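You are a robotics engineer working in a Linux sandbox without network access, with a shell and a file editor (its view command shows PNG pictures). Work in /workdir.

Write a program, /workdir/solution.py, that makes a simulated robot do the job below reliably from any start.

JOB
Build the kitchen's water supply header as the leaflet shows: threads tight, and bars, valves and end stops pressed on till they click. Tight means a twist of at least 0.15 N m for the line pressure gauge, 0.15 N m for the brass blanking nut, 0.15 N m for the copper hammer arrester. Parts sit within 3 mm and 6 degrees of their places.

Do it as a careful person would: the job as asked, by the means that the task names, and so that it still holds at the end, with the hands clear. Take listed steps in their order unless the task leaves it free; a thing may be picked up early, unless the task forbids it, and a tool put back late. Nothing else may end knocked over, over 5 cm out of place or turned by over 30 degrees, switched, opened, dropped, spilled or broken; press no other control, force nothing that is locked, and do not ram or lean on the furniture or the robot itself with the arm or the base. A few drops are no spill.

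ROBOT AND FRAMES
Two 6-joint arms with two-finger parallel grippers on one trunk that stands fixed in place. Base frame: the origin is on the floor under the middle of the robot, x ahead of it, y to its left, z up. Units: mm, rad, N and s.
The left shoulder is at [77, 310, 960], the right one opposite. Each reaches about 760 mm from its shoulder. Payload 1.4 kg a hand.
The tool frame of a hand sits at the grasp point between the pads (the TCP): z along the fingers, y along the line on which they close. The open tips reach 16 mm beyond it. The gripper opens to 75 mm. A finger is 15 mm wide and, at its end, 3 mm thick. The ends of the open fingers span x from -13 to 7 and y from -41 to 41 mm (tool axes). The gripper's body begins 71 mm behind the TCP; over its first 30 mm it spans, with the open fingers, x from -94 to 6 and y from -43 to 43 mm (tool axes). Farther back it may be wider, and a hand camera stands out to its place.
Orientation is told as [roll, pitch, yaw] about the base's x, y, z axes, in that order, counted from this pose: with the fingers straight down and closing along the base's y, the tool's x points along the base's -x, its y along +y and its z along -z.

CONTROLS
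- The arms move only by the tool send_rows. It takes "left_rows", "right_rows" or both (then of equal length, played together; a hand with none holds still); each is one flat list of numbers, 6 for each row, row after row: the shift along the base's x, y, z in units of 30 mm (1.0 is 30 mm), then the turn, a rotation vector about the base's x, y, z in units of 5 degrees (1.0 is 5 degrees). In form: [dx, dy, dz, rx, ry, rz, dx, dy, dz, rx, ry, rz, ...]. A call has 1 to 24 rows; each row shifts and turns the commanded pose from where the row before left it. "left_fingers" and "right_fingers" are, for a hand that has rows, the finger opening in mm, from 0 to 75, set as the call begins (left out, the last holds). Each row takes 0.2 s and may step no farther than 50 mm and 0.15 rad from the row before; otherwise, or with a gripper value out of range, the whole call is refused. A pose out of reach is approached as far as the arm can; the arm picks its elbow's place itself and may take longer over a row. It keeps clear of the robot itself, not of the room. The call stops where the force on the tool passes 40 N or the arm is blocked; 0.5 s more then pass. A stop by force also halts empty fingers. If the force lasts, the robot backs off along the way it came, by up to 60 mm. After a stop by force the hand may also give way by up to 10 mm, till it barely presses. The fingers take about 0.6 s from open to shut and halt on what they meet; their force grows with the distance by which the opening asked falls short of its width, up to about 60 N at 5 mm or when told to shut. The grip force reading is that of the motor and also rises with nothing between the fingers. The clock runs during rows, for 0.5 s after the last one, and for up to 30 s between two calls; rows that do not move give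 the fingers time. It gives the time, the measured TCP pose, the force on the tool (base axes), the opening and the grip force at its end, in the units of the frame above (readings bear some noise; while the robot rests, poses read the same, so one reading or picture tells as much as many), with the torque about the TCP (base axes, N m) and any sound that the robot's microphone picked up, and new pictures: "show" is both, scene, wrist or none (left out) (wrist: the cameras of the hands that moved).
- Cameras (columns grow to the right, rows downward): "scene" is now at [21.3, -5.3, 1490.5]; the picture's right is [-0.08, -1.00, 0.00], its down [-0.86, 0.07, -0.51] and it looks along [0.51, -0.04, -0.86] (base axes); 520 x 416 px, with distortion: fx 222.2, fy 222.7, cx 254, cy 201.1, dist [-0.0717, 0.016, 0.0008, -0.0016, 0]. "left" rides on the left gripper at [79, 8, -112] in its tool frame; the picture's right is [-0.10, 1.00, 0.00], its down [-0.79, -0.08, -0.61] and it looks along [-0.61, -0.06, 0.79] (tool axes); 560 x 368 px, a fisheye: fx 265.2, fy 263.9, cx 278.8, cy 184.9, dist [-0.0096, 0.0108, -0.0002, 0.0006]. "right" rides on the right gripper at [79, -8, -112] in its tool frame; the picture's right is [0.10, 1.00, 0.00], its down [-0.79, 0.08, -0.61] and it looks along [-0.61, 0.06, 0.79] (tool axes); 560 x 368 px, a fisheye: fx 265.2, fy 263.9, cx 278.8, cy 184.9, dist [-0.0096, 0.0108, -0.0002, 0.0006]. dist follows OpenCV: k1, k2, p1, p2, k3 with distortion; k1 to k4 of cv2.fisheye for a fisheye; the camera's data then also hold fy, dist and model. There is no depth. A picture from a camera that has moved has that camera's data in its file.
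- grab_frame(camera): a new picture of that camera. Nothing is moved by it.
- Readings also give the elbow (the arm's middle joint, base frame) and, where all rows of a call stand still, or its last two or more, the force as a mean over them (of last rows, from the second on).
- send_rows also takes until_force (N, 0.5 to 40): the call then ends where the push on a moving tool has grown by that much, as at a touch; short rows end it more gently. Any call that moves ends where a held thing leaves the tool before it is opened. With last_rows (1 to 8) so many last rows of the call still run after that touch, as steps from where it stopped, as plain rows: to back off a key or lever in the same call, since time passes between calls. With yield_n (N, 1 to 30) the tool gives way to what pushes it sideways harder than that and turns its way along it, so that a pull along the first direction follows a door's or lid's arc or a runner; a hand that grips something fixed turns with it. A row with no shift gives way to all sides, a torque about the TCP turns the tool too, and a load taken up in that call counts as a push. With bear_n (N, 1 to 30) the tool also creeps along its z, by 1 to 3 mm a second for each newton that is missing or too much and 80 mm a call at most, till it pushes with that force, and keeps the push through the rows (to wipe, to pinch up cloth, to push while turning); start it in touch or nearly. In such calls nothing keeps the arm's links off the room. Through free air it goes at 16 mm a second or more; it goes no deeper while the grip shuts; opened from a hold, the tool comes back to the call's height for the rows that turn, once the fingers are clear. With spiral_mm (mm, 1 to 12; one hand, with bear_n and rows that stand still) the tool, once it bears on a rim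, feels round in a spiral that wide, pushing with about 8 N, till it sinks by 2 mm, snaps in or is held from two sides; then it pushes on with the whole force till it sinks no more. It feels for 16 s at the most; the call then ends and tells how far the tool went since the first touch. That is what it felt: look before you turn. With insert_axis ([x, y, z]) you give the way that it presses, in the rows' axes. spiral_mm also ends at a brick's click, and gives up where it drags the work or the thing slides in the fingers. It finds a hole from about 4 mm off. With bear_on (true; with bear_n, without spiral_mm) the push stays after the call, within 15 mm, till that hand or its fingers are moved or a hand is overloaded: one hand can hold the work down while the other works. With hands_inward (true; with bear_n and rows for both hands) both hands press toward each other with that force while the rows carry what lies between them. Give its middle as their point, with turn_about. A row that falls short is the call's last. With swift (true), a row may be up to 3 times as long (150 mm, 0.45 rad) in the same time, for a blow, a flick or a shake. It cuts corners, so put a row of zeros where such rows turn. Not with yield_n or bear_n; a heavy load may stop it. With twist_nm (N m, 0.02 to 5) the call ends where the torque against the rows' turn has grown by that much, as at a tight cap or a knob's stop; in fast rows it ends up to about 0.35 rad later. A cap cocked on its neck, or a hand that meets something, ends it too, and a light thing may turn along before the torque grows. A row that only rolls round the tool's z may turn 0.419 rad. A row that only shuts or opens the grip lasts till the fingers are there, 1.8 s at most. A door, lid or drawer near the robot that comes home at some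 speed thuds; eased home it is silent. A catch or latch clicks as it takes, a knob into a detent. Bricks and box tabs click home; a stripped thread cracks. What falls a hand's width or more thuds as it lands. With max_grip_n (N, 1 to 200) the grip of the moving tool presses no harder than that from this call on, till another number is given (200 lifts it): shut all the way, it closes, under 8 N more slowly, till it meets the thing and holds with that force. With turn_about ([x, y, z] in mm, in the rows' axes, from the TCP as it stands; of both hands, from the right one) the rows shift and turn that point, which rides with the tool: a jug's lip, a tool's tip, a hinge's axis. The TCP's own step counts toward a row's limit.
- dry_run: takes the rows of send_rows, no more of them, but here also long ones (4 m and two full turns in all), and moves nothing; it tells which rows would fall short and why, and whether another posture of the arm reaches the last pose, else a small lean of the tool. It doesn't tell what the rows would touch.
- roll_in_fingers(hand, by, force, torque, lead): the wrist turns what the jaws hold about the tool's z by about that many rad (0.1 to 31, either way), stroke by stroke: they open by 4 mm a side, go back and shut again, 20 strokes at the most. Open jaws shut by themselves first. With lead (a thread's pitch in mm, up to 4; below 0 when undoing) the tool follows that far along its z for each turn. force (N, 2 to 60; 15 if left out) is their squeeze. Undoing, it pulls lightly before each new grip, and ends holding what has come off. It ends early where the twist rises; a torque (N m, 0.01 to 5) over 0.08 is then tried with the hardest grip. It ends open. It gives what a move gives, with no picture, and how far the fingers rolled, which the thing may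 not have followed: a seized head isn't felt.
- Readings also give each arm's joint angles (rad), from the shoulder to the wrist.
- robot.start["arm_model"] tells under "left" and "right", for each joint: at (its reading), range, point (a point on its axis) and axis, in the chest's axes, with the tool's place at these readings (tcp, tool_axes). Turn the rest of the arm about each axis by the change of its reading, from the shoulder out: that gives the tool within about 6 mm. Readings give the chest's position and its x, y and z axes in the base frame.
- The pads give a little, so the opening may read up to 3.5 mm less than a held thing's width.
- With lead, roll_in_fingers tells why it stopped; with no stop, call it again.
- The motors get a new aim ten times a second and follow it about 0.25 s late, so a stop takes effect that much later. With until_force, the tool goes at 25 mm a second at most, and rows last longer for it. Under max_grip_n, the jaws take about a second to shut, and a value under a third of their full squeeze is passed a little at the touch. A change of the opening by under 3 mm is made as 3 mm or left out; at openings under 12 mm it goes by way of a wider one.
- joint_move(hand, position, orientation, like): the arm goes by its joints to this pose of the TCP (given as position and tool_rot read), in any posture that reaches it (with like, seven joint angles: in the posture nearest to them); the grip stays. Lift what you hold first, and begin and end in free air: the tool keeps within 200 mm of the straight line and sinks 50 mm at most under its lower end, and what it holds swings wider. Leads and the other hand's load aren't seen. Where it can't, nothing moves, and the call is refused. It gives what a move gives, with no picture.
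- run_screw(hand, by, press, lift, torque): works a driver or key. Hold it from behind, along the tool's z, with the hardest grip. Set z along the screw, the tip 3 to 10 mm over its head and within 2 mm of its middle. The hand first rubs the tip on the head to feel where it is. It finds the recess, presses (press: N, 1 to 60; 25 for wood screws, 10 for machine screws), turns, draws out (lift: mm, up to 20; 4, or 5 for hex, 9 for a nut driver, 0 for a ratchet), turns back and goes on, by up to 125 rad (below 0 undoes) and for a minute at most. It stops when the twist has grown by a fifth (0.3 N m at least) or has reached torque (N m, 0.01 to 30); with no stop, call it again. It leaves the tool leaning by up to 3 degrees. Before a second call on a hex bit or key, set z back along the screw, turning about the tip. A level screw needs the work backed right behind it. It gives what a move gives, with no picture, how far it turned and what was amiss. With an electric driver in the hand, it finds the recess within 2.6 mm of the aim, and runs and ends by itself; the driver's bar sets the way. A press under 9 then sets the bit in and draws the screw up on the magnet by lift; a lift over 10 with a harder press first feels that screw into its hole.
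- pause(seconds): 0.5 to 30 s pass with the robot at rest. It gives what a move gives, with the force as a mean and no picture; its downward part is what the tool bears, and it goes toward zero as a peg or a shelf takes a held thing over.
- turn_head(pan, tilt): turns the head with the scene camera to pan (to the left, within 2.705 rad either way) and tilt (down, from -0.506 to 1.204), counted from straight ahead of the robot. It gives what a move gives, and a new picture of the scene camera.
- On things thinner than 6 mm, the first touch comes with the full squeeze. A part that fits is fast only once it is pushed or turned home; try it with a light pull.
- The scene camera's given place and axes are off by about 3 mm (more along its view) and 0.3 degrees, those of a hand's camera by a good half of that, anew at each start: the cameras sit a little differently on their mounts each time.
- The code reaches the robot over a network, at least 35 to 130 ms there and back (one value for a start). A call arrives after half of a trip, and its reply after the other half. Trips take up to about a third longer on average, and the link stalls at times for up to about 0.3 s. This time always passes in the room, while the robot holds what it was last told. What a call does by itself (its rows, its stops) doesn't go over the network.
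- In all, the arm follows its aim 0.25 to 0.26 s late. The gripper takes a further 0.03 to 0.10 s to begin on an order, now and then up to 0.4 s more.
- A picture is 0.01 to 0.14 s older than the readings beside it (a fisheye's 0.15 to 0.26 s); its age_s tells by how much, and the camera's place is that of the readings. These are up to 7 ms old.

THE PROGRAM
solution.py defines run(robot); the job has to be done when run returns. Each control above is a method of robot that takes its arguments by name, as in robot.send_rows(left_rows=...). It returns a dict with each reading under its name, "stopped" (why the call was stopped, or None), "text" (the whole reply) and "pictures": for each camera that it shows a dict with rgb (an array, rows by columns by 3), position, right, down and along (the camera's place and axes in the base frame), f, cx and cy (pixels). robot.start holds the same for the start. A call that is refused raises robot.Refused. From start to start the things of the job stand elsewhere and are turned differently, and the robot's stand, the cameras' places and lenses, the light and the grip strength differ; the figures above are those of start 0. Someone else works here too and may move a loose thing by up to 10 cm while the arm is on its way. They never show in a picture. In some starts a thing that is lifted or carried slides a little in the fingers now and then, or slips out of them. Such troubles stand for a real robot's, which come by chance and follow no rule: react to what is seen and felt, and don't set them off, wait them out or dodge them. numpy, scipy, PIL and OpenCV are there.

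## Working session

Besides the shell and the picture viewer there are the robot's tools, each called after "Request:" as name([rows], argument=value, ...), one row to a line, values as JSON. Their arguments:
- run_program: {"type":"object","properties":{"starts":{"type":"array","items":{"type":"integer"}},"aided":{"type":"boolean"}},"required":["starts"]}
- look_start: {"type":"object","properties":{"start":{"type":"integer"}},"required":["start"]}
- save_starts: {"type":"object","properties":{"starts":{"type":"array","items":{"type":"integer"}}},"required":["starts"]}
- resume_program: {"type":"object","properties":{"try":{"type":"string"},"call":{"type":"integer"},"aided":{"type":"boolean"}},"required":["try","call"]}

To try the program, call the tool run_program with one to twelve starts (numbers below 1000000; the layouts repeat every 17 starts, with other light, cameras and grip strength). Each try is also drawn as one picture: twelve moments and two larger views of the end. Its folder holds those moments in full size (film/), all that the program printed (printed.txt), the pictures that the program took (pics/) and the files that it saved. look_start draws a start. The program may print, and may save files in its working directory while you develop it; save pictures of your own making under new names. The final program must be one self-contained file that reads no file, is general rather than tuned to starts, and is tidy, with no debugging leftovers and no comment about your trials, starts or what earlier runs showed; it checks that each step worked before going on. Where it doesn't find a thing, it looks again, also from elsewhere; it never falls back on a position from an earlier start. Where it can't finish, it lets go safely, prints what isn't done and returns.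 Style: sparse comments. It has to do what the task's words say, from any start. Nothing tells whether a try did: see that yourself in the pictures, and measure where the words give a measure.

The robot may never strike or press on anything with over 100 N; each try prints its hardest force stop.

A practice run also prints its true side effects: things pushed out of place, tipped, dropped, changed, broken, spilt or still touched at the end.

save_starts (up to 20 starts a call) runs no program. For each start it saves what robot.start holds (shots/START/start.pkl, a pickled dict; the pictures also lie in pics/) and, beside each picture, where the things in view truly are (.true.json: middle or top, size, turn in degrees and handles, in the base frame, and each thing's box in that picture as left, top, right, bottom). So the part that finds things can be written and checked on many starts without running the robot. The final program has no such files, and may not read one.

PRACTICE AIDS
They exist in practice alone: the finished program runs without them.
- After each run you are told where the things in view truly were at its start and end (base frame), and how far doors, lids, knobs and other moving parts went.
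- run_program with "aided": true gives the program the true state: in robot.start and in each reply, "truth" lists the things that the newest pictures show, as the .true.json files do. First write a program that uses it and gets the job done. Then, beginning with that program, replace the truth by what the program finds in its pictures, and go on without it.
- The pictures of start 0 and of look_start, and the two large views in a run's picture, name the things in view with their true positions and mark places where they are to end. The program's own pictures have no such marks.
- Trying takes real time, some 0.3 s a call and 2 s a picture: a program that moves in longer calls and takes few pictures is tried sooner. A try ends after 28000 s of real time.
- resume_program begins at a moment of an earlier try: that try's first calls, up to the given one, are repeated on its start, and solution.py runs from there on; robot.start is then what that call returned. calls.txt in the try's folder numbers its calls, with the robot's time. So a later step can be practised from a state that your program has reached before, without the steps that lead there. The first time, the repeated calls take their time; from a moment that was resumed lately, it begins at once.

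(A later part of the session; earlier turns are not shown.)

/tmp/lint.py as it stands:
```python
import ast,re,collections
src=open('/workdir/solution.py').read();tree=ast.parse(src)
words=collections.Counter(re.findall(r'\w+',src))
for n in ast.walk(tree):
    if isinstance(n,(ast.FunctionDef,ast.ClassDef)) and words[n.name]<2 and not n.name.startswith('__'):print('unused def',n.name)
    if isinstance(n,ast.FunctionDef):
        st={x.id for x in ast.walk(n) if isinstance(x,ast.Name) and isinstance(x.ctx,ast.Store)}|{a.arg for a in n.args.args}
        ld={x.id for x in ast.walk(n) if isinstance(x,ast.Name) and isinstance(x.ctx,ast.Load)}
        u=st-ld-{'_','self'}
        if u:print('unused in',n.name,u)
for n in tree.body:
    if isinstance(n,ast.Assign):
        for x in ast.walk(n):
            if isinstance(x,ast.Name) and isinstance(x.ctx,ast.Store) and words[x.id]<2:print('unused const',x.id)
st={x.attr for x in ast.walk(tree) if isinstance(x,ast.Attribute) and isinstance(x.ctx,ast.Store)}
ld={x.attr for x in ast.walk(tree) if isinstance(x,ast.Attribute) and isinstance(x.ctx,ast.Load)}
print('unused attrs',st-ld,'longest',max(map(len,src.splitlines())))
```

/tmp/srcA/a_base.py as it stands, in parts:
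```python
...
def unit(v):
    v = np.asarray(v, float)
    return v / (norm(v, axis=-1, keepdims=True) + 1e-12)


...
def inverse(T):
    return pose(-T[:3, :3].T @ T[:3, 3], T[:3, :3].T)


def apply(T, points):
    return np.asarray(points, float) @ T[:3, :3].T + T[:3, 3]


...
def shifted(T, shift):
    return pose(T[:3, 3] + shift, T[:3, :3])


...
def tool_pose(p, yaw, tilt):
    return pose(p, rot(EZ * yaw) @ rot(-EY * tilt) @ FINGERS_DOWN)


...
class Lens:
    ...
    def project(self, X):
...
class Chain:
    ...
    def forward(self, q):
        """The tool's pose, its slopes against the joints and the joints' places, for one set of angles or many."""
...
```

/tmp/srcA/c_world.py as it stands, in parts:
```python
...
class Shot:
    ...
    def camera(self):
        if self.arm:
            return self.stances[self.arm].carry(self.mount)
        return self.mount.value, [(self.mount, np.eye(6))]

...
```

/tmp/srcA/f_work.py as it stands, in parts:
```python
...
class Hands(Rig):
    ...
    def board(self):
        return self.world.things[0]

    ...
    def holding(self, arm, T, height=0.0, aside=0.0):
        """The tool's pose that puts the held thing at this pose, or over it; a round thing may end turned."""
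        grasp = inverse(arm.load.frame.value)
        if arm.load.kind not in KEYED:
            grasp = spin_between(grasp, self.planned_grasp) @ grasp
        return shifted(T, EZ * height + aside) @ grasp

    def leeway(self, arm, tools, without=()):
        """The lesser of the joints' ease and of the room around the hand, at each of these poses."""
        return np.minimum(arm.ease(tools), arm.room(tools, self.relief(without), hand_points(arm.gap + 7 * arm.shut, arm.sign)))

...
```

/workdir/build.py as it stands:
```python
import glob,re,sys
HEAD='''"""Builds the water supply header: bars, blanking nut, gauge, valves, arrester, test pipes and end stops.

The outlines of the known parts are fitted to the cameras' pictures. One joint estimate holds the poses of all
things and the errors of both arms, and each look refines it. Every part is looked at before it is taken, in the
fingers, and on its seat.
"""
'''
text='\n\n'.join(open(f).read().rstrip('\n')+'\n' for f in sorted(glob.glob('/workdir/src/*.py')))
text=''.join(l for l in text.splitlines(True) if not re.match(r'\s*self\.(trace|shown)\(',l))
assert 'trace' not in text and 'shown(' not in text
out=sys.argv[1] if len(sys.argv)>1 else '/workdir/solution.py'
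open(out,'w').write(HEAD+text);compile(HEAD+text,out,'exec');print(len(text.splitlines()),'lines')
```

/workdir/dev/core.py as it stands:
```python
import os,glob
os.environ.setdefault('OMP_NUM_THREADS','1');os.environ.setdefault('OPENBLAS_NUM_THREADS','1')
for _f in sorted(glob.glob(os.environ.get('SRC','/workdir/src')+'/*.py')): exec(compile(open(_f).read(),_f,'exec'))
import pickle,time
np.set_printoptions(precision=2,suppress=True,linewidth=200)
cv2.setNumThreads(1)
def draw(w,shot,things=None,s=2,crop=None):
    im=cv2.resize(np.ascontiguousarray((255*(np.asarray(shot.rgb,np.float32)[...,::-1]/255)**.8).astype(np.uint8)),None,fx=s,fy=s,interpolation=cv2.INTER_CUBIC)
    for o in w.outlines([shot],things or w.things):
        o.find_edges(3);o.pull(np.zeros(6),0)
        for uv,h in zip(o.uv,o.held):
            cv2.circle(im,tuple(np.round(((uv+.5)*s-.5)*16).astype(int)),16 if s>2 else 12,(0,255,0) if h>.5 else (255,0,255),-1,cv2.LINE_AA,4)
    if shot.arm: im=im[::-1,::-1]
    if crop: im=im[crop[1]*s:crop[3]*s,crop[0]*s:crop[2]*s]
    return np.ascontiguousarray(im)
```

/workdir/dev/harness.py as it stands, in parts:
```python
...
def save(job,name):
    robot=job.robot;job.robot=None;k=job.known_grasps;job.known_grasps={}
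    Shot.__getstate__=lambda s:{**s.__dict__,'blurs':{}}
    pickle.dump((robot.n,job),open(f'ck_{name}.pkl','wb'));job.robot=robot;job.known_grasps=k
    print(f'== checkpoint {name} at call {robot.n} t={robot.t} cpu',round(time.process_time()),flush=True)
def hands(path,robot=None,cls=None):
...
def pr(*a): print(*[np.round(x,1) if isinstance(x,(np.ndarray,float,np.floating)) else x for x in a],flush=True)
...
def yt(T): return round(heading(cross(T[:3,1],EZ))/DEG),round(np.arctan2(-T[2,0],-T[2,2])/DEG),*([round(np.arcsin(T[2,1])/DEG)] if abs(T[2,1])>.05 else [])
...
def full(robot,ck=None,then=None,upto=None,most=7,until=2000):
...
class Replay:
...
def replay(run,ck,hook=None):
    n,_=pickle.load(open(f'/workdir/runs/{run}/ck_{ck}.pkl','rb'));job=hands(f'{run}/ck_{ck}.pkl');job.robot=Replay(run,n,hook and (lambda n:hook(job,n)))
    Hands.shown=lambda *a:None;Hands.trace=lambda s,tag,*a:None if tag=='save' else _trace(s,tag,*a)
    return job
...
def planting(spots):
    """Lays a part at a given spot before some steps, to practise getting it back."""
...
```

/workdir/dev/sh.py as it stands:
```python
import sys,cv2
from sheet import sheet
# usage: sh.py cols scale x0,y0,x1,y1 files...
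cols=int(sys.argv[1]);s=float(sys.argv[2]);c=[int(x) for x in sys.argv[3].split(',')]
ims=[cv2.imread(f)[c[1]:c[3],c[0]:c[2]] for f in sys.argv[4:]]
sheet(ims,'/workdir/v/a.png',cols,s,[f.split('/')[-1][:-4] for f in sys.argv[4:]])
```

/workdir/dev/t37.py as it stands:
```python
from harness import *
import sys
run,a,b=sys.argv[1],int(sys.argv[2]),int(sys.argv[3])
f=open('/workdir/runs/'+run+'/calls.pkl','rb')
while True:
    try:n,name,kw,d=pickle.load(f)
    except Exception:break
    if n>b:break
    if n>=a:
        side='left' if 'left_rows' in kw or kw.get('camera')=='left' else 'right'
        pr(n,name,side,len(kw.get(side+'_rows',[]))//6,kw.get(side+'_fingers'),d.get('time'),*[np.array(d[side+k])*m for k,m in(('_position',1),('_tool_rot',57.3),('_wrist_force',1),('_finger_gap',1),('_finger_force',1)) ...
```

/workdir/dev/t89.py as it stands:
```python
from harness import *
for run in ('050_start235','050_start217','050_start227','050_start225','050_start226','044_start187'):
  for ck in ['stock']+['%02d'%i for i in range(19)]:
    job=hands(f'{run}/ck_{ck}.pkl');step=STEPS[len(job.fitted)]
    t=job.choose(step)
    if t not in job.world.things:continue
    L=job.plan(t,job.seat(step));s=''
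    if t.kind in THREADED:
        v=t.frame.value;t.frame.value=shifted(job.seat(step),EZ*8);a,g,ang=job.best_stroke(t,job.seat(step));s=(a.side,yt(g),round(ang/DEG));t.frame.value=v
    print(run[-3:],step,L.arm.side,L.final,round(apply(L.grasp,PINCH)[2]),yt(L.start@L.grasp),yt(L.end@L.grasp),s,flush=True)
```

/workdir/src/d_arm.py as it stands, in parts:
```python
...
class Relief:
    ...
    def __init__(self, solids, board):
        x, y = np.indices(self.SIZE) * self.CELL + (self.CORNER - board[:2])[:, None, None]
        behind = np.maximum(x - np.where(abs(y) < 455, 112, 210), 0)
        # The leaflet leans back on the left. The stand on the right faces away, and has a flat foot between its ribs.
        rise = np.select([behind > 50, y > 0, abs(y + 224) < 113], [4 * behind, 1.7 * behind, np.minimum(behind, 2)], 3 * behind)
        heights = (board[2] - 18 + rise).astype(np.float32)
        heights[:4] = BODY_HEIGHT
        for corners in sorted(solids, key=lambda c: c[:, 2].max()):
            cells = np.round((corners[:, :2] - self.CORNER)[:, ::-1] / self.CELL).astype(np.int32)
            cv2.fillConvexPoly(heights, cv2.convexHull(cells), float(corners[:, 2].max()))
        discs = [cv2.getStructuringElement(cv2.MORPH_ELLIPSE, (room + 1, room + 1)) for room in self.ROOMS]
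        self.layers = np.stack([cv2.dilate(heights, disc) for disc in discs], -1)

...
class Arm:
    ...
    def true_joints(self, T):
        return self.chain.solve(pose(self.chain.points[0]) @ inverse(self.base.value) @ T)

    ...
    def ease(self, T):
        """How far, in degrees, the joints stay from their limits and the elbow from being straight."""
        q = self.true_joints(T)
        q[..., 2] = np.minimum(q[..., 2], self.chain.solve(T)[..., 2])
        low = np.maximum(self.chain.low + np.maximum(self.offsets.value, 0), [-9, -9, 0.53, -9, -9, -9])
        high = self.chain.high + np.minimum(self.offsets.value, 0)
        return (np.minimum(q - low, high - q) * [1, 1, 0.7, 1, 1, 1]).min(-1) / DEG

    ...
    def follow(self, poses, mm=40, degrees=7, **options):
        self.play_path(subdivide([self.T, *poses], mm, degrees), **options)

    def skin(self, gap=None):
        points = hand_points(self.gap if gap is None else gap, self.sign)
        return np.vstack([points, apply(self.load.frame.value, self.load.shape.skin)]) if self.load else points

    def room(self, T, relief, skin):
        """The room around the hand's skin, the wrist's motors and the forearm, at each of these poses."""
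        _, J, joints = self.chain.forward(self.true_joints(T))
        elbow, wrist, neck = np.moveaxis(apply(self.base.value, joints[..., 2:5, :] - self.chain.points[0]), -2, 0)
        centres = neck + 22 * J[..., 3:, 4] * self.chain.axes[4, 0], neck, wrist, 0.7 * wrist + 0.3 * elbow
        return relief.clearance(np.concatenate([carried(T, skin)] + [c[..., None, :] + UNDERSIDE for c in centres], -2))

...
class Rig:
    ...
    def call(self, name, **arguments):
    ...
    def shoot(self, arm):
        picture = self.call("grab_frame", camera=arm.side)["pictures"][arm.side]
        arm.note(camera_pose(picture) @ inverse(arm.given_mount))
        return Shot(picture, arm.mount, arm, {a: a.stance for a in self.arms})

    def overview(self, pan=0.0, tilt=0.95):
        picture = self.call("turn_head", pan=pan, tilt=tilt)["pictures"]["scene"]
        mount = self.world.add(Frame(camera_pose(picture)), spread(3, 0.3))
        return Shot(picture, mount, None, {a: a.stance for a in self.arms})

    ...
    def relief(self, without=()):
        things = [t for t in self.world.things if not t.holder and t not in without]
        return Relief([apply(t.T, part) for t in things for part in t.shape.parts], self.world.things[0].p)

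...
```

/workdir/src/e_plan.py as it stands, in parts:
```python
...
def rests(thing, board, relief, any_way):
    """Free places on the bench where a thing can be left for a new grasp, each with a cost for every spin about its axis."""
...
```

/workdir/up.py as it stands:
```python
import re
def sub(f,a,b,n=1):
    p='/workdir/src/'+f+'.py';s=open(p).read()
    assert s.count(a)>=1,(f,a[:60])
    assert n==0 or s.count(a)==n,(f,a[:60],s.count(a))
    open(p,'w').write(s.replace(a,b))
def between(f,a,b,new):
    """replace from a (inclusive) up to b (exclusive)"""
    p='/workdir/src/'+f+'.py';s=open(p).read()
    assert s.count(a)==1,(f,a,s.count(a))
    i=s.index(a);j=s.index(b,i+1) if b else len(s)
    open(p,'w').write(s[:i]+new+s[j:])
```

Request:
resume_program(try="058_start217", call=841)

```text
start 217: the program ran to its end; ended at 1490 s after 6 calls; force stops 0; side effects: dr leaflet is still touched; picture: runs/060_start217/film.png
truly, at the start (base frame, mm): red test pipe middle [369.0, -191.0, 787.0], turned -89.0 degrees; red test pipe middle [537.0, -189.0, 787.0], turned -89.0 degrees; blue test pipe middle [425.0, -190.0, 787.0], turned -89.0 degrees; blue test pipe middle [593.0, -188.0, 787.0], turned -89.0 degrees; blue test pipe middle [481.0, -190.0, 787.0], turned -89.0 degrees; red header bar middle [483.0, 411.0, 773.0], turned 6.0 degrees; red push-fit valve middle [369.0, -263.0, 779.0], turned 1.0 degrees; brass end stop middle [386.0, 259.0, 763.0], turned -84.0 degrees; red push-fit valve middle [537.0, -261.0, 779.0], turned 1.0 degrees; brass end stop middle [554.0, 275.0, 763.0], turned -84.0 degrees; blue header bar middle [481.0, -328.0, 773.0], turned 1.0 degrees; blue push-fit valve middle [425.0,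 -262.0, 779.0], turned 1.0 degrees; brass end stop middle [442.0, 264.0, 763.0], turned -84.0 degrees; blue push-fit valve middle [593.0, -260.0, 779.0], turned 1.0 degrees; brass end stop middle [609.0, 280.0, 763.0], turned -84.0 degrees; blue push-fit valve middle [481.0, -262.0, 779.0], turned 1.0 degrees
truly, at the end (base frame, mm): red test pipe middle [588.0, 80.0, 868.0], turned -62.0 degrees; red test pipe middle [588.0, 139.0, 868.0], turned -150.0 degrees; blue test pipe middle [488.0, 80.0, 868.0], turned -46.0 degrees; blue test pipe middle [588.0, -187.0, 788.0], turned -75.0 degrees; blue test pipe middle [665.0, -230.0, 751.0], turned -3.0 degrees; red header bar middle [588.0, 61.0, 789.0], turned -90.0 degrees; red push-fit valve middle [582.0, 140.0, 823.0], turned -91.0 degrees; brass end stop middle [386.0, 259.0, 763.0], turned -84.0 degrees; red push-fit valve middle [582.0, 80.0, 823.0], turned -91.0 degrees; brass end stop middle [554.0, 275.0, 763.0], turned -84.0 degrees; blue header bar middle [488.0, 61.0, 789.0], turned -90.0 degrees; blue push-fit valve middle [482.0, 20.0, 823.0], turned -91.0 degrees; brass end stop middle [442.0, 264.0, 763.0], turned -84.0 degrees; blue push-fit valve middle [482.0, 140.0, 823.0], turned -91.0 degrees; brass end stop middle [609.0, 280.0, 763.0], turned -84.0 degrees; blue push-fit valve middle [482.0, 80.0, 823.0], turned -90.0 degrees
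DONE 13 of 20 t 1490.0 cpu 1 real 9 MB 90
```

```bash
cd /workdir/dev && cut -c1-150 ../runs/060_start217/log.txt | grep -v '^left_' | head -30; python3 sh.py 2 1.7 0,0,520,368 ../runs/060_start217/my_*.png
```

```text
  #810  ['the right forearm leant on something, up to 8 N']
time: 1482.2
right_position: [678.2, -263.0, 837.6]
right_tool_rot: [-0.52, -0.379, 1.679]
right_wrist_force: [4.1, 0.0, 1.9]
right_mean force: [4.32, -0.16, 2.77]
right_ft_torque: [0.03, -0.3, -0.01]
right_finger_gap: 25.4
right_finger_force: 0.0
right_joint angles: [0.03, 1.063, 0.0, 0.894, 0.658, 1.204, -1.449]
right_elbow: [310.8, -292.9, 1088.1]
the right forearm leant on something, up to 8 N
chest position: [-0.1, -0.1, 960.2]
chest axes: [[1.0, 0.0, 0.0002], [0.0, 1.0, 0.0], [-0.0002, 0.0, 1.0]]
head pan, tilt: [0.0, 0.948]
  #811  ['the right forearm leant on something, up to 8 N']
26.1
  #812  ['the right forearm leant on something, up to 10 N']
10.9
  #814  ['the right forearm leant on something, up to 8 N']
```

View /workdir/v/a.png

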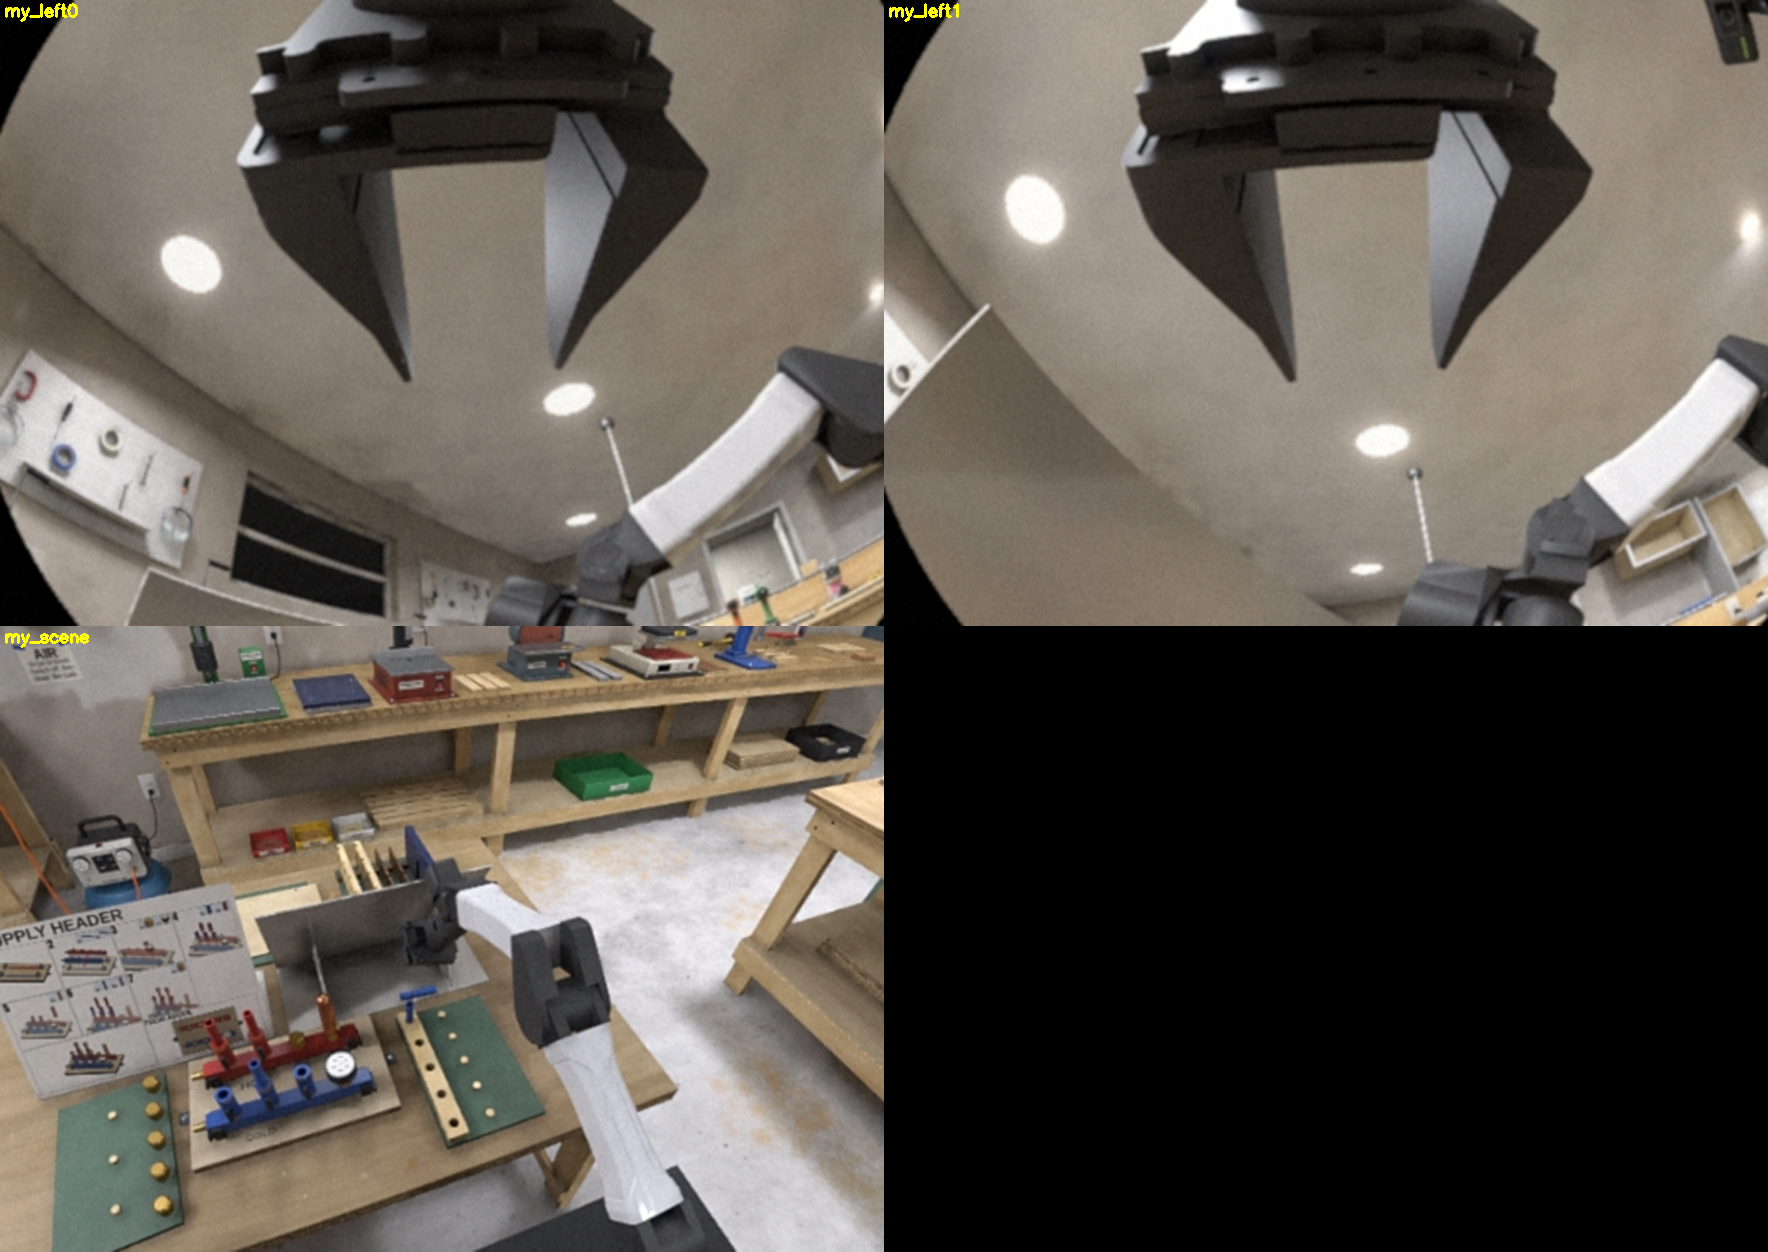

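```bash
cd /workdir/dev && cat > t94.py <<'EOF'
from harness import *
job=hands('058_start217/ck_12.pkl');job.robot=Replay('060_start217',809)
job.call('pause',seconds=0.5);shots=[job.overview(-0.35,0.8)]
a=job.left
for i,(p,yaw,tilt) in enumerate((((520,20,1060),-60,100),((640,-40,1060),-75,105))):
    T=tool_pose(p,yaw*DEG,tilt*DEG);a.follow([shifted(a.T,EZ*40),T] if i==0 else [T],rest=2);shots.append(job.shoot(a))
r=job.right;r.aim=r.read;r.travel=1;T=r.T
_,J,joints=r.chain.forward(r.true_joints(T));P=apply(r.base.value,joints-r.chain.points[0]);ax=J[3:,4]*r.chain.axes[4,0]
B=job.board.p.copy();B[2]=740
pr('tool',T[:3,3]-B,'joints',P[2:]-B,'axis',ax*100,'room',r.room(T,job.relief(),r.skin()))
ims=[]
for sh in shots:
    s=3;im=cv2.resize(np.ascontiguousarray((255*(sh.rgb[...,::-1]/255)**.6).astype(np.uint8)),None,fx=s,fy=s,interpolation=cv2.INTER_CUBIC)
    def dots(X,c):
        for uv in sh.lens.project(apply(inverse(sh.camera()[0]),X)):cv2.circle(im,tuple(np.round((uv+.5)*s-.5).astype(int)),3,c,-1)
    dots(P,(0,255,0));dots(P[4]+np.outer([20,40,60,80,100],ax),(0,255,255));dots(P[4]+np.outer([20,40,60,80,100],ax)+30*unit(P[3]-P[4]),(255,255,0))
    dots(B+np.linspace((175,-10,260),(175,-436,260),12),(0,0,255))
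    ims.append(im[::-1,::-1][700:1104,700:1500] if sh.arm else im[330:734,400:1200])
cv2.imwrite('/workdir/v/a.png',np.vstack([np.hstack(ims[1:]),np.hstack([ims[0],0*ims[0]])]))
EOF
python3 t94.py
```

```text
tool [ 138.6 -311.1   89.3] joints [[-220.6 -339.3  345.1]
 [  28.8 -330.3  308.3]
 [  98.2 -327.7  261.4]
 [  78.5 -316.4  213.5]] axis [89.1  3.2 45.4] room 2.0
```

View /workdir/v/a.png

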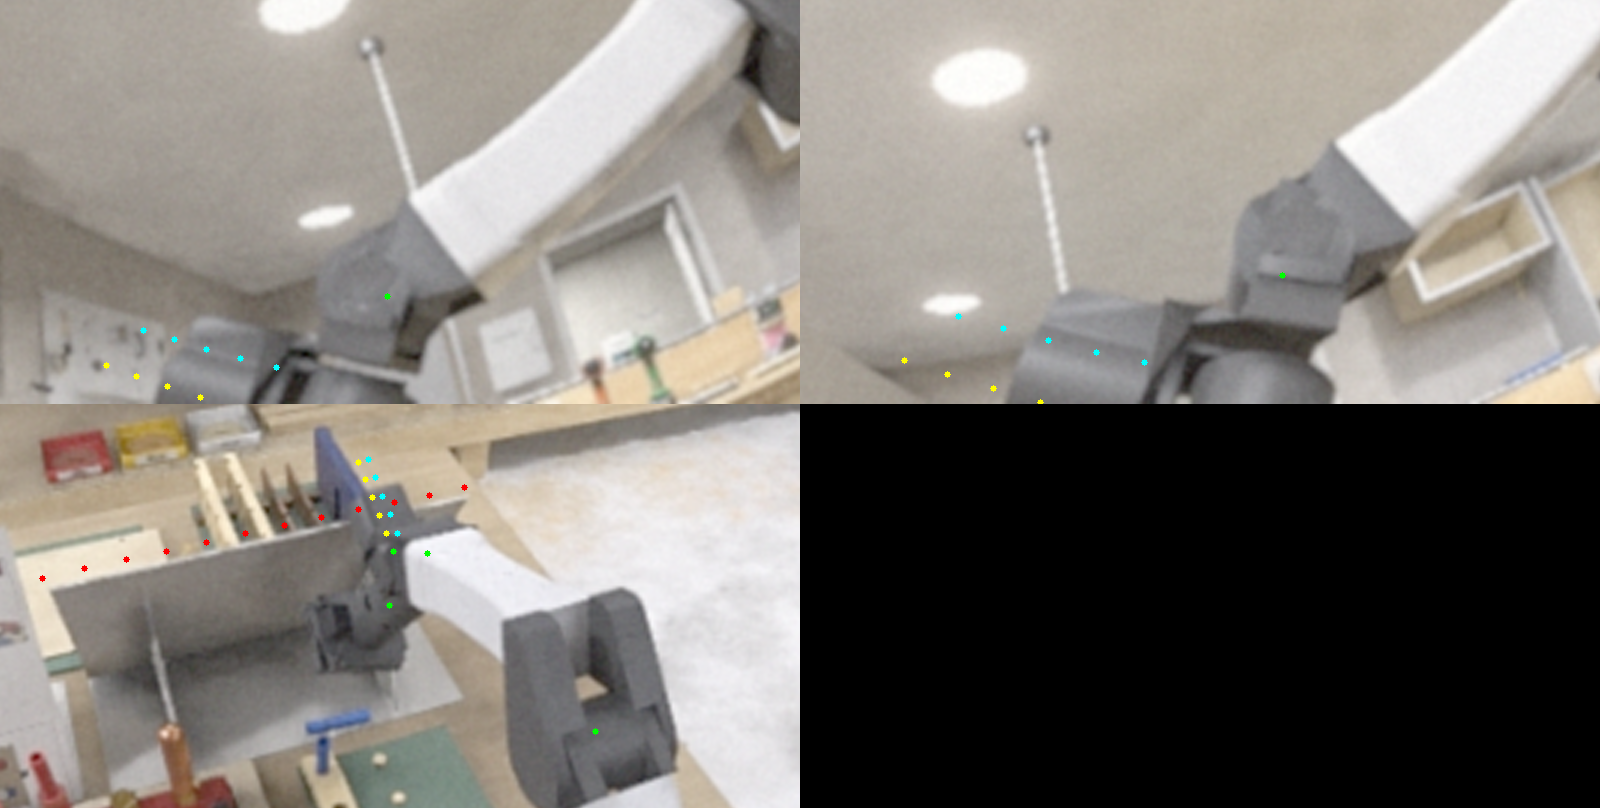

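```bash
cd /workdir && cat > /tmp/e3.py <<'EOF'
from up import *
between('d_arm',"        # The leaflet leans back on the left.","        heights = (board[2] - 18 + rise)","""        # The leaflet leans back on the left. The stand on the right faces away: a flat foot between two ribs, under an overhang.
        back = np.select([behind > 46, abs(y + 224) < 113], [np.maximum(4 * behind, 270), np.minimum(behind, 2)], 3 * behind)
        rise = np.where(y > 0, behind * np.where(behind > 46, 4, 1.7), back)
""")
sub('d_arm',"neck + 22 * J","neck + 34 * J")
EOF
cd dev && cat > t95.py <<'EOF'
from harness import *
import contextlib
job=replay('059_start217','07')
pa=Hands.put_away
def put_away(s,arm):
    os.chdir('/workdir/v');save(s,'putaway');raise KeyboardInterrupt
Hands.put_away=put_away
try:
    with contextlib.redirect_stdout(io.StringIO()):planting({8:(112,-305,75)})(job)
except KeyboardInterrupt:pass
EOF
python3 t95.py; grep -A4 '#585' ../runs/059_start217/log.txt | cut -c1-170; cat > t96.py <<'EOF'
from harness import *
job=hands('/workdir/v/ck_putaway.pkl');arm=job.right;thing=arm.load
pr('grasp now',inverse(thing.frame.value)[:3]*[10,10,10,1],'\nplanned',job.planned_grasp[:3]*[10,10,10,1],'\nholding',job.holding(arm,np.eye(4))[:3]*[10,10,10,1])
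choices = rests(thing, job.board, job.relief(), True) + [(job.taken_from, np.where(YAWS > 0, np.inf, 20))]
poses = np.array([T @ SPINS for T, _ in choices]).reshape(-1, 4, 4)
tools = poses @ job.holding(arm, np.eye(4));ex=np.ravel([extra for _, extra in choices]);lw=job.leeway(arm, tools)
costs = ex + 30 / np.maximum(lw, 0.01) + tools[:, 2, 2]
for i in np.argsort(costs)[:3]:pr(costs[i],lw[i],arm.ease(tools[i]),tools[i][:3,3],yt(tools[i]))
for i in np.argsort(np.where(ex<np.inf,-lw,1e9))[:4]:pr('best leeway',costs[i],lw[i],arm.ease(tools[i]),tools[i][:3,3],yt(tools[i]))
EOF
python3 t96.py; python3 t37.py 059_start217 592 601 | cut -c1-140
```

```text
  #585 t=1052.2 examine blue valve [ 638.1 -282.2  751.9] [-0.1  1.  -0. ] 1 68 57 0 False
LEG blue valve right False 23.0 h [-8.2  1.8 29. ] from (3, 49) to (120, -40) [375.5 -58.3 752.2] [-0.9 -0.5  0. ]
  #587 t=1069.3 lever blue valve 184.0 0.3 0.0
  #587 look blue valve q [63] [ 638.5 -282.4  751.6] [-79.5  52.9  57.5]
  #594 t=1083.9 lever blue valve 124.0 8.0 -0.6
grasp now [[ 4.7 -0.1 -8.8 13.3]
 [-8.8  0.1 -4.7  9.1]
 [ 0.1 10.  -0.  28.6]] 
planned [[  5.    0.    8.7 -14.6]
 [  8.7  -0.   -5.    6.7]
 [  0.   10.   -0.   29. ]] 
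holding [[ 4.7 -0.1 -8.8 13.3]
 [-8.8  0.1 -4.7  9.1]
 [ 0.1 10.  -0.  28.6]]
3000.0 -129.5 -61.0 [ 403.8 -103.7  767.8] (49, -69, 89)
3000.0 -118.4 -60.7 [ 402.  -101.6  767.8] (59, -69, 89)
3000.0 -118.2 -60.4 [399.8 -99.7 767.8] (69, -69, 89)
best leeway 3001.3 -14.2 46.8 [339.1 160.2 761.3] (30, 62)
best leeway 3001.3 -14.2 22.5 [338.7 -66.5 761.3] (-30, 62)
best leeway 3000.5 -14.2 48.3 [350.8 153.9 761.3] (90, 62)
best leeway 3001.3 -14.2 -11.6 [338.7 173.5 761.3] (-30, 62)
592 send_rows right 24 None 1081.7 [374.8 -73.7 793.9] [-13.7  24.3  93.2] [-4.1 -6.9  1.1] 57.5 60.2 []
593 send_rows right 8 None 1083.9 [335.2 -56.8 774.2] [ -1.6  37.2 117.7] [-0.3 -1.2  0.2] 57.5 59.9 []
594 grab_frame right 0 None None 
595 send_rows right 1 0.0 1085.4 [335.2 -56.8 774.2] [ -1.6  37.2 117.7] [-0.1 -0.4  0.2] 57.5 59.9 []
596 send_rows right 1 None 1086.3 [336.5 -56.  783.9] [ -1.7  37.1 117.8] [ 1.5  0.4 -1.5] 57.5 60.0 []
597 send_rows right 1 0.0 1087.4 [337.1 -55.7 784.6] [ -1.8  37.  117.7] [ 0.8  2.4 -0.7] 57.5 59.8 []
598 send_rows right 1 0.0 1088.5 [337.1 -55.7 784.6] [ -1.8  37.  117.7] [ 0.8  2.4 -1.4] 57.5 60.3 []
599 send_rows right 1 67.5 1090.0 [337.3 -56.6 784.5] [ -1.7  37.1 117.7] [ 0.   0.8 -0.4] 67.5 0.0 []
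600 send_rows right 5 None 1091.6 [340.3 -55.8 821.3] [ -1.8  36.7 117.8] [-1.8 -0.3 -2. ] 67.5 0.1 []
601 send_rows right 1 None 1092.8 [342.1 -55.8 830.3] [ -1.9  36.7 117.6] [ 0.6  2.3 -2.5] 67.5 0.1 []
```

```bash
cd /workdir && cat >> /tmp/e3.py <<'EOF'
sub('e_plan',"def rests(thing, board, relief, any_way):","def rests(thing, board, relief, any_way, cost_of_rolling=np.inf):")
sub('e_plan',"np.where(rolls, np.inf, 1 +","np.where(rolls, cost_of_rolling, 1 +")
sub('f_work',"rests(thing, self.board, self.relief(), True) +","rests(thing, self.board, self.relief(), True, 60) +")
sub('f_work',"""        costs = np.ravel([extra for _, extra in choices]) + 30 / np.maximum(self.leeway(arm, tools), 0.01) + tools[:, 2, 2]
""","""        leeway = self.leeway(arm, tools)
        costs = np.ravel([extra for _, extra in choices]) + 30 / np.maximum(leeway, 0.1) - 30 * np.minimum(leeway, 0) + tools[:, 2, 2]
""")
EOF
PYTHONPATH=. python3 /tmp/e3.py; cd dev; sed -i 's/job.relief(), True)/job.relief(), True,60)/; s/np.maximum(lw, 0.01)/np.maximum(lw, 0.1)-30*np.minimum(lw,0)/' t96.py; python3 t96.py | tail -7 | head -3; python3 t87.py > /tmp/oC.txt & python3 t89.py > /tmp/p1.txt; wait; cat /tmp/oC.txt; diff /tmp/p0.txt /tmp/p1.txt | grep '^[<>]' | sort -k2,5 -s; python3 t94.py | tail -1
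```

```text
61.4 12.7 26.3 [351.6  46.8 768.3] (-1, 2)
61.4 12.7 43.6 [350.2 -71.6 768.3] (119, 2)
61.4 12.7 49.1 [350.8 -71.6 768.3] (89, 2)
235 stop take/rake/no [12  0  2] | 235 pipe take/rake/no [13  1  0] | 235 valve take/rake/no [10  4  0] | 
217 stop take/rake/no [13  0  1] | 217 pipe take/rake/no [14  0  0] | 217 valve take/rake/no [11  3  0] | 
227 stop take/rake/no [12  0  2] | 227 pipe take/rake/no [14  0  0] | 227 valve take/rake/no [7 7 0] | 
< 226 ('stop', 'blue', 0) left True 20 (1, 30) (-20, 30) 
> 226 ('stop', 'blue', 0) left True 20 (1, 25) (-20, 25) 
 [  78.5 -316.4  213.5]] axis [89.1  3.2 45.4] room -188.9
```

```bash
cd /workdir && cat > solution.py <<'EOF'
import sys; sys.path.insert(0,'/workdir/dev')
from harness import *
def run(robot): full(robot,'058_start217/ck_12.pkl',planting({13:(108,-280,85),14:(112,-240,80)}),most=18,until=2900)
EOF
```

```text
(no output)
```

Request:
resume_program(try="058_start217", call=809)

```text
start 217: the program ran to its end; ended at 1677 s after 130 calls; force stops 0; side effects: none; picture: runs/061_start217/film.png
truly, at the start (base frame, mm): red test pipe middle [369.0, -191.0, 787.0], turned -89.0 degrees; red test pipe middle [537.0, -189.0, 787.0], turned -89.0 degrees; blue test pipe middle [425.0, -190.0, 787.0], turned -89.0 degrees; blue test pipe middle [593.0, -188.0, 787.0], turned -89.0 degrees; blue test pipe middle [481.0, -190.0, 787.0], turned -89.0 degrees; red header bar middle [483.0, 411.0, 773.0], turned 6.0 degrees; red push-fit valve middle [369.0, -263.0, 779.0], turned 1.0 degrees; brass end stop middle [386.0, 259.0, 763.0], turned -84.0 degrees; red push-fit valve middle [537.0, -261.0, 779.0], turned 1.0 degrees; brass end stop middle [554.0, 275.0,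 763.0], turned -84.0 degrees; blue header bar middle [481.0, -328.0, 773.0], turned 1.0 degrees; blue push-fit valve middle [425.0, -262.0, 779.0], turned 1.0 degrees; brass end stop middle [442.0, 264.0, 763.0], turned -84.0 degrees; blue push-fit valve middle [593.0, -260.0, 779.0], turned 1.0 degrees; brass end stop middle [609.0, 280.0, 763.0], turned -84.0 degrees; blue push-fit valve middle [481.0, -262.0, 779.0], turned 1.0 degrees
truly, at the end (base frame, mm): red test pipe middle [588.0, 80.0, 868.0], turned -62.0 degrees; red test pipe middle [588.0, 139.0, 868.0], turned -150.0 degrees; blue test pipe middle [488.0, 80.0, 868.0], turned -46.0 degrees; blue test pipe middle [488.0, 140.0, 868.0], turned -46.0 degrees; blue test pipe middle [488.0, 19.0, 868.0], turned -58.0 degrees; red header bar middle [588.0, 61.0, 789.0], turned -90.0 degrees; red push-fit valve middle [582.0, 140.0, 823.0], turned -91.0 degrees; brass end stop middle [386.0, 259.0, 763.0], turned -84.0 degrees; red push-fit valve middle [582.0, 80.0, 823.0], turned -91.0 degrees; brass end stop middle [554.0, 275.0, 763.0], turned -84.0 degrees; blue header bar middle [488.0, 61.0, 789.0], turned -90.0 degrees; blue push-fit valve middle [482.0, 20.0, 823.0], turned -91.0 degrees; brass end stop middle [442.0, 264.0, 763.0], turned -84.0 degrees; blue push-fit valve middle [482.0, 140.0, 823.0], turned -91.0 degrees; brass end stop middle [609.0, 280.0, 763.0], turned -84.0 degrees; blue push-fit valve middle [482.0, 80.0, 823.0], turned -90.0 degrees
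DONE 15 of 20 t 1676.6 cpu 53 real 248 MB 366
```

```bash
cd /workdir && grep -E 'PLANT|LEG|examine|!!|rake |checkpoint|leant' runs/061_start217/log.txt | cut -c1-170 | head -40
```

```text
PLANT inf left (85, -90)
PLANT 19.4 right (85, 15, -20)
PLANTED 835 blue pipe [ 116.1 -278.3    0.3]
  #840 t=1464.1 examine blue pipe [ 655.2 -190.4  749.3] [-0.1 -1.   0. ] 1 74 77 0 False
LEG blue pipe right True 16.5 h [-3.5 -6.1 64.5] from (-94, -14, 21) to (70, 75) [490.2  17.4 829.9] [0. 0. 1.]
== checkpoint 13 at call 875 t=1534.9 cpu 29
PLANT inf left (80, -90)
PLANT 17.6 right (80, 8, -20)
PLANTED 902 blue pipe [ 111.9 -239.8   -8. ]
  #906 t=1598.7 examine blue pipe [ 645.3 -152.6  746.7] [-0. -1.  0.] 1 73 64 0 False
LEG blue pipe right False 26.1 h [-4.2 -7.2 68.8] from (90, 22, -17) to (150, -68) [390.5   7.2 739.1] [0. 0. 1.]
LEG blue pipe left True 0.2 h [ 0.  0. 52.] from (-49, 20) to (0, 20) [490.  137.4 830.2] [0. 0. 1.]
== checkpoint 14 at call 938 t=1672.9 cpu 53
```

```bash
cd /workdir && python3 build.py && python3 /tmp/lint.py; cp solution.py v/built_062.py; rm -rf v/src_062; cp -r src v/src_062; diff v/built_053.py solution.py; md5sum solution.py
```

```text
2277 lines
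unused attrs set() longest 143
861c861,865
<         heights = (board[2] - 18 + 4 * np.maximum(x - np.where(abs(y) < 455, 112, 210), 0)).astype(np.float32)
---
>         behind = np.maximum(x - np.where(abs(y) < 455, 112, 210), 0)
>         # The leaflet leans back on the left. The stand on the right faces away: a flat foot between two ribs, under an overhang.
>         back = np.select([behind > 46, abs(y + 224) < 113], [np.maximum(4 * behind, 270), np.minimum(behind, 2)], 3 * behind)
>         rise = np.where(y > 0, behind * np.where(behind > 46, 4, 1.7), back)
>         heights = (board[2] - 18 + rise).astype(np.float32)
1018c1022
<         centres = neck + 22 * J[..., 3:, 4] * self.chain.axes[4, 0], neck, wrist, 0.7 * wrist + 0.3 * elbow
---
>         centres = neck + 34 * J[..., 3:, 4] * self.chain.axes[4, 0], neck, wrist, 0.7 * wrist + 0.3 * elbow
1223a1228
>         pinches += [(TIP, 14)] * (not standing and thing.kind == "pipe")
1240c1245
<         ease, room, able = np.zeros(tilt.shape), np.zeros(tilt.shape), (tilt < 76 * DEG) & (lean < 0.45)
---
>         ease, room, able = np.zeros(tilt.shape), np.zeros(tilt.shape), (tilt < 76 * DEG) & (lean < 0.6)
1245c1250
<         awkward = 0.2 * tilt ** 2 + 8 * lean ** 2
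---
>         awkward = 0.2 * tilt ** 2 + 8 * lean ** 2 + 14 * (lean > 0.45)
1258c1263
< def rests(thing, board, relief, any_way):
---
> def rests(thing, board, relief, any_way, cost_of_rolling=np.inf):
1284c1289
<         found.append((T, np.where(rolls, np.inf, 1 + np.sin(yaw) ** 2)))
---
>         found.append((T, np.where(rolls, cost_of_rolling, 1 + np.sin(yaw) ** 2)))
1630c1635
<         choices = rests(thing, self.board, self.relief(), True) + [(self.taken_from, np.where(YAWS > 0, np.inf, 20))]
---
>         choices = rests(thing, self.board, self.relief(), True, 60) + [(self.taken_from, np.where(YAWS > 0, np.inf, 20))]
1633c1638,1639
<         costs = np.ravel([extra for _, extra in choices]) + 30 / np.maximum(self.leeway(arm, tools), 0.01) + tools[:, 2, 2]
---
>         leeway = self.leeway(arm, tools)
>         costs = np.ravel([extra for _, extra in choices]) + 30 / np.maximum(leeway, 0.1) - 30 * np.minimum(leeway, 0) + tools[:, 2, 2]
2bc68d7d83dce2f808f7003d5826ed1c  solution.py
```

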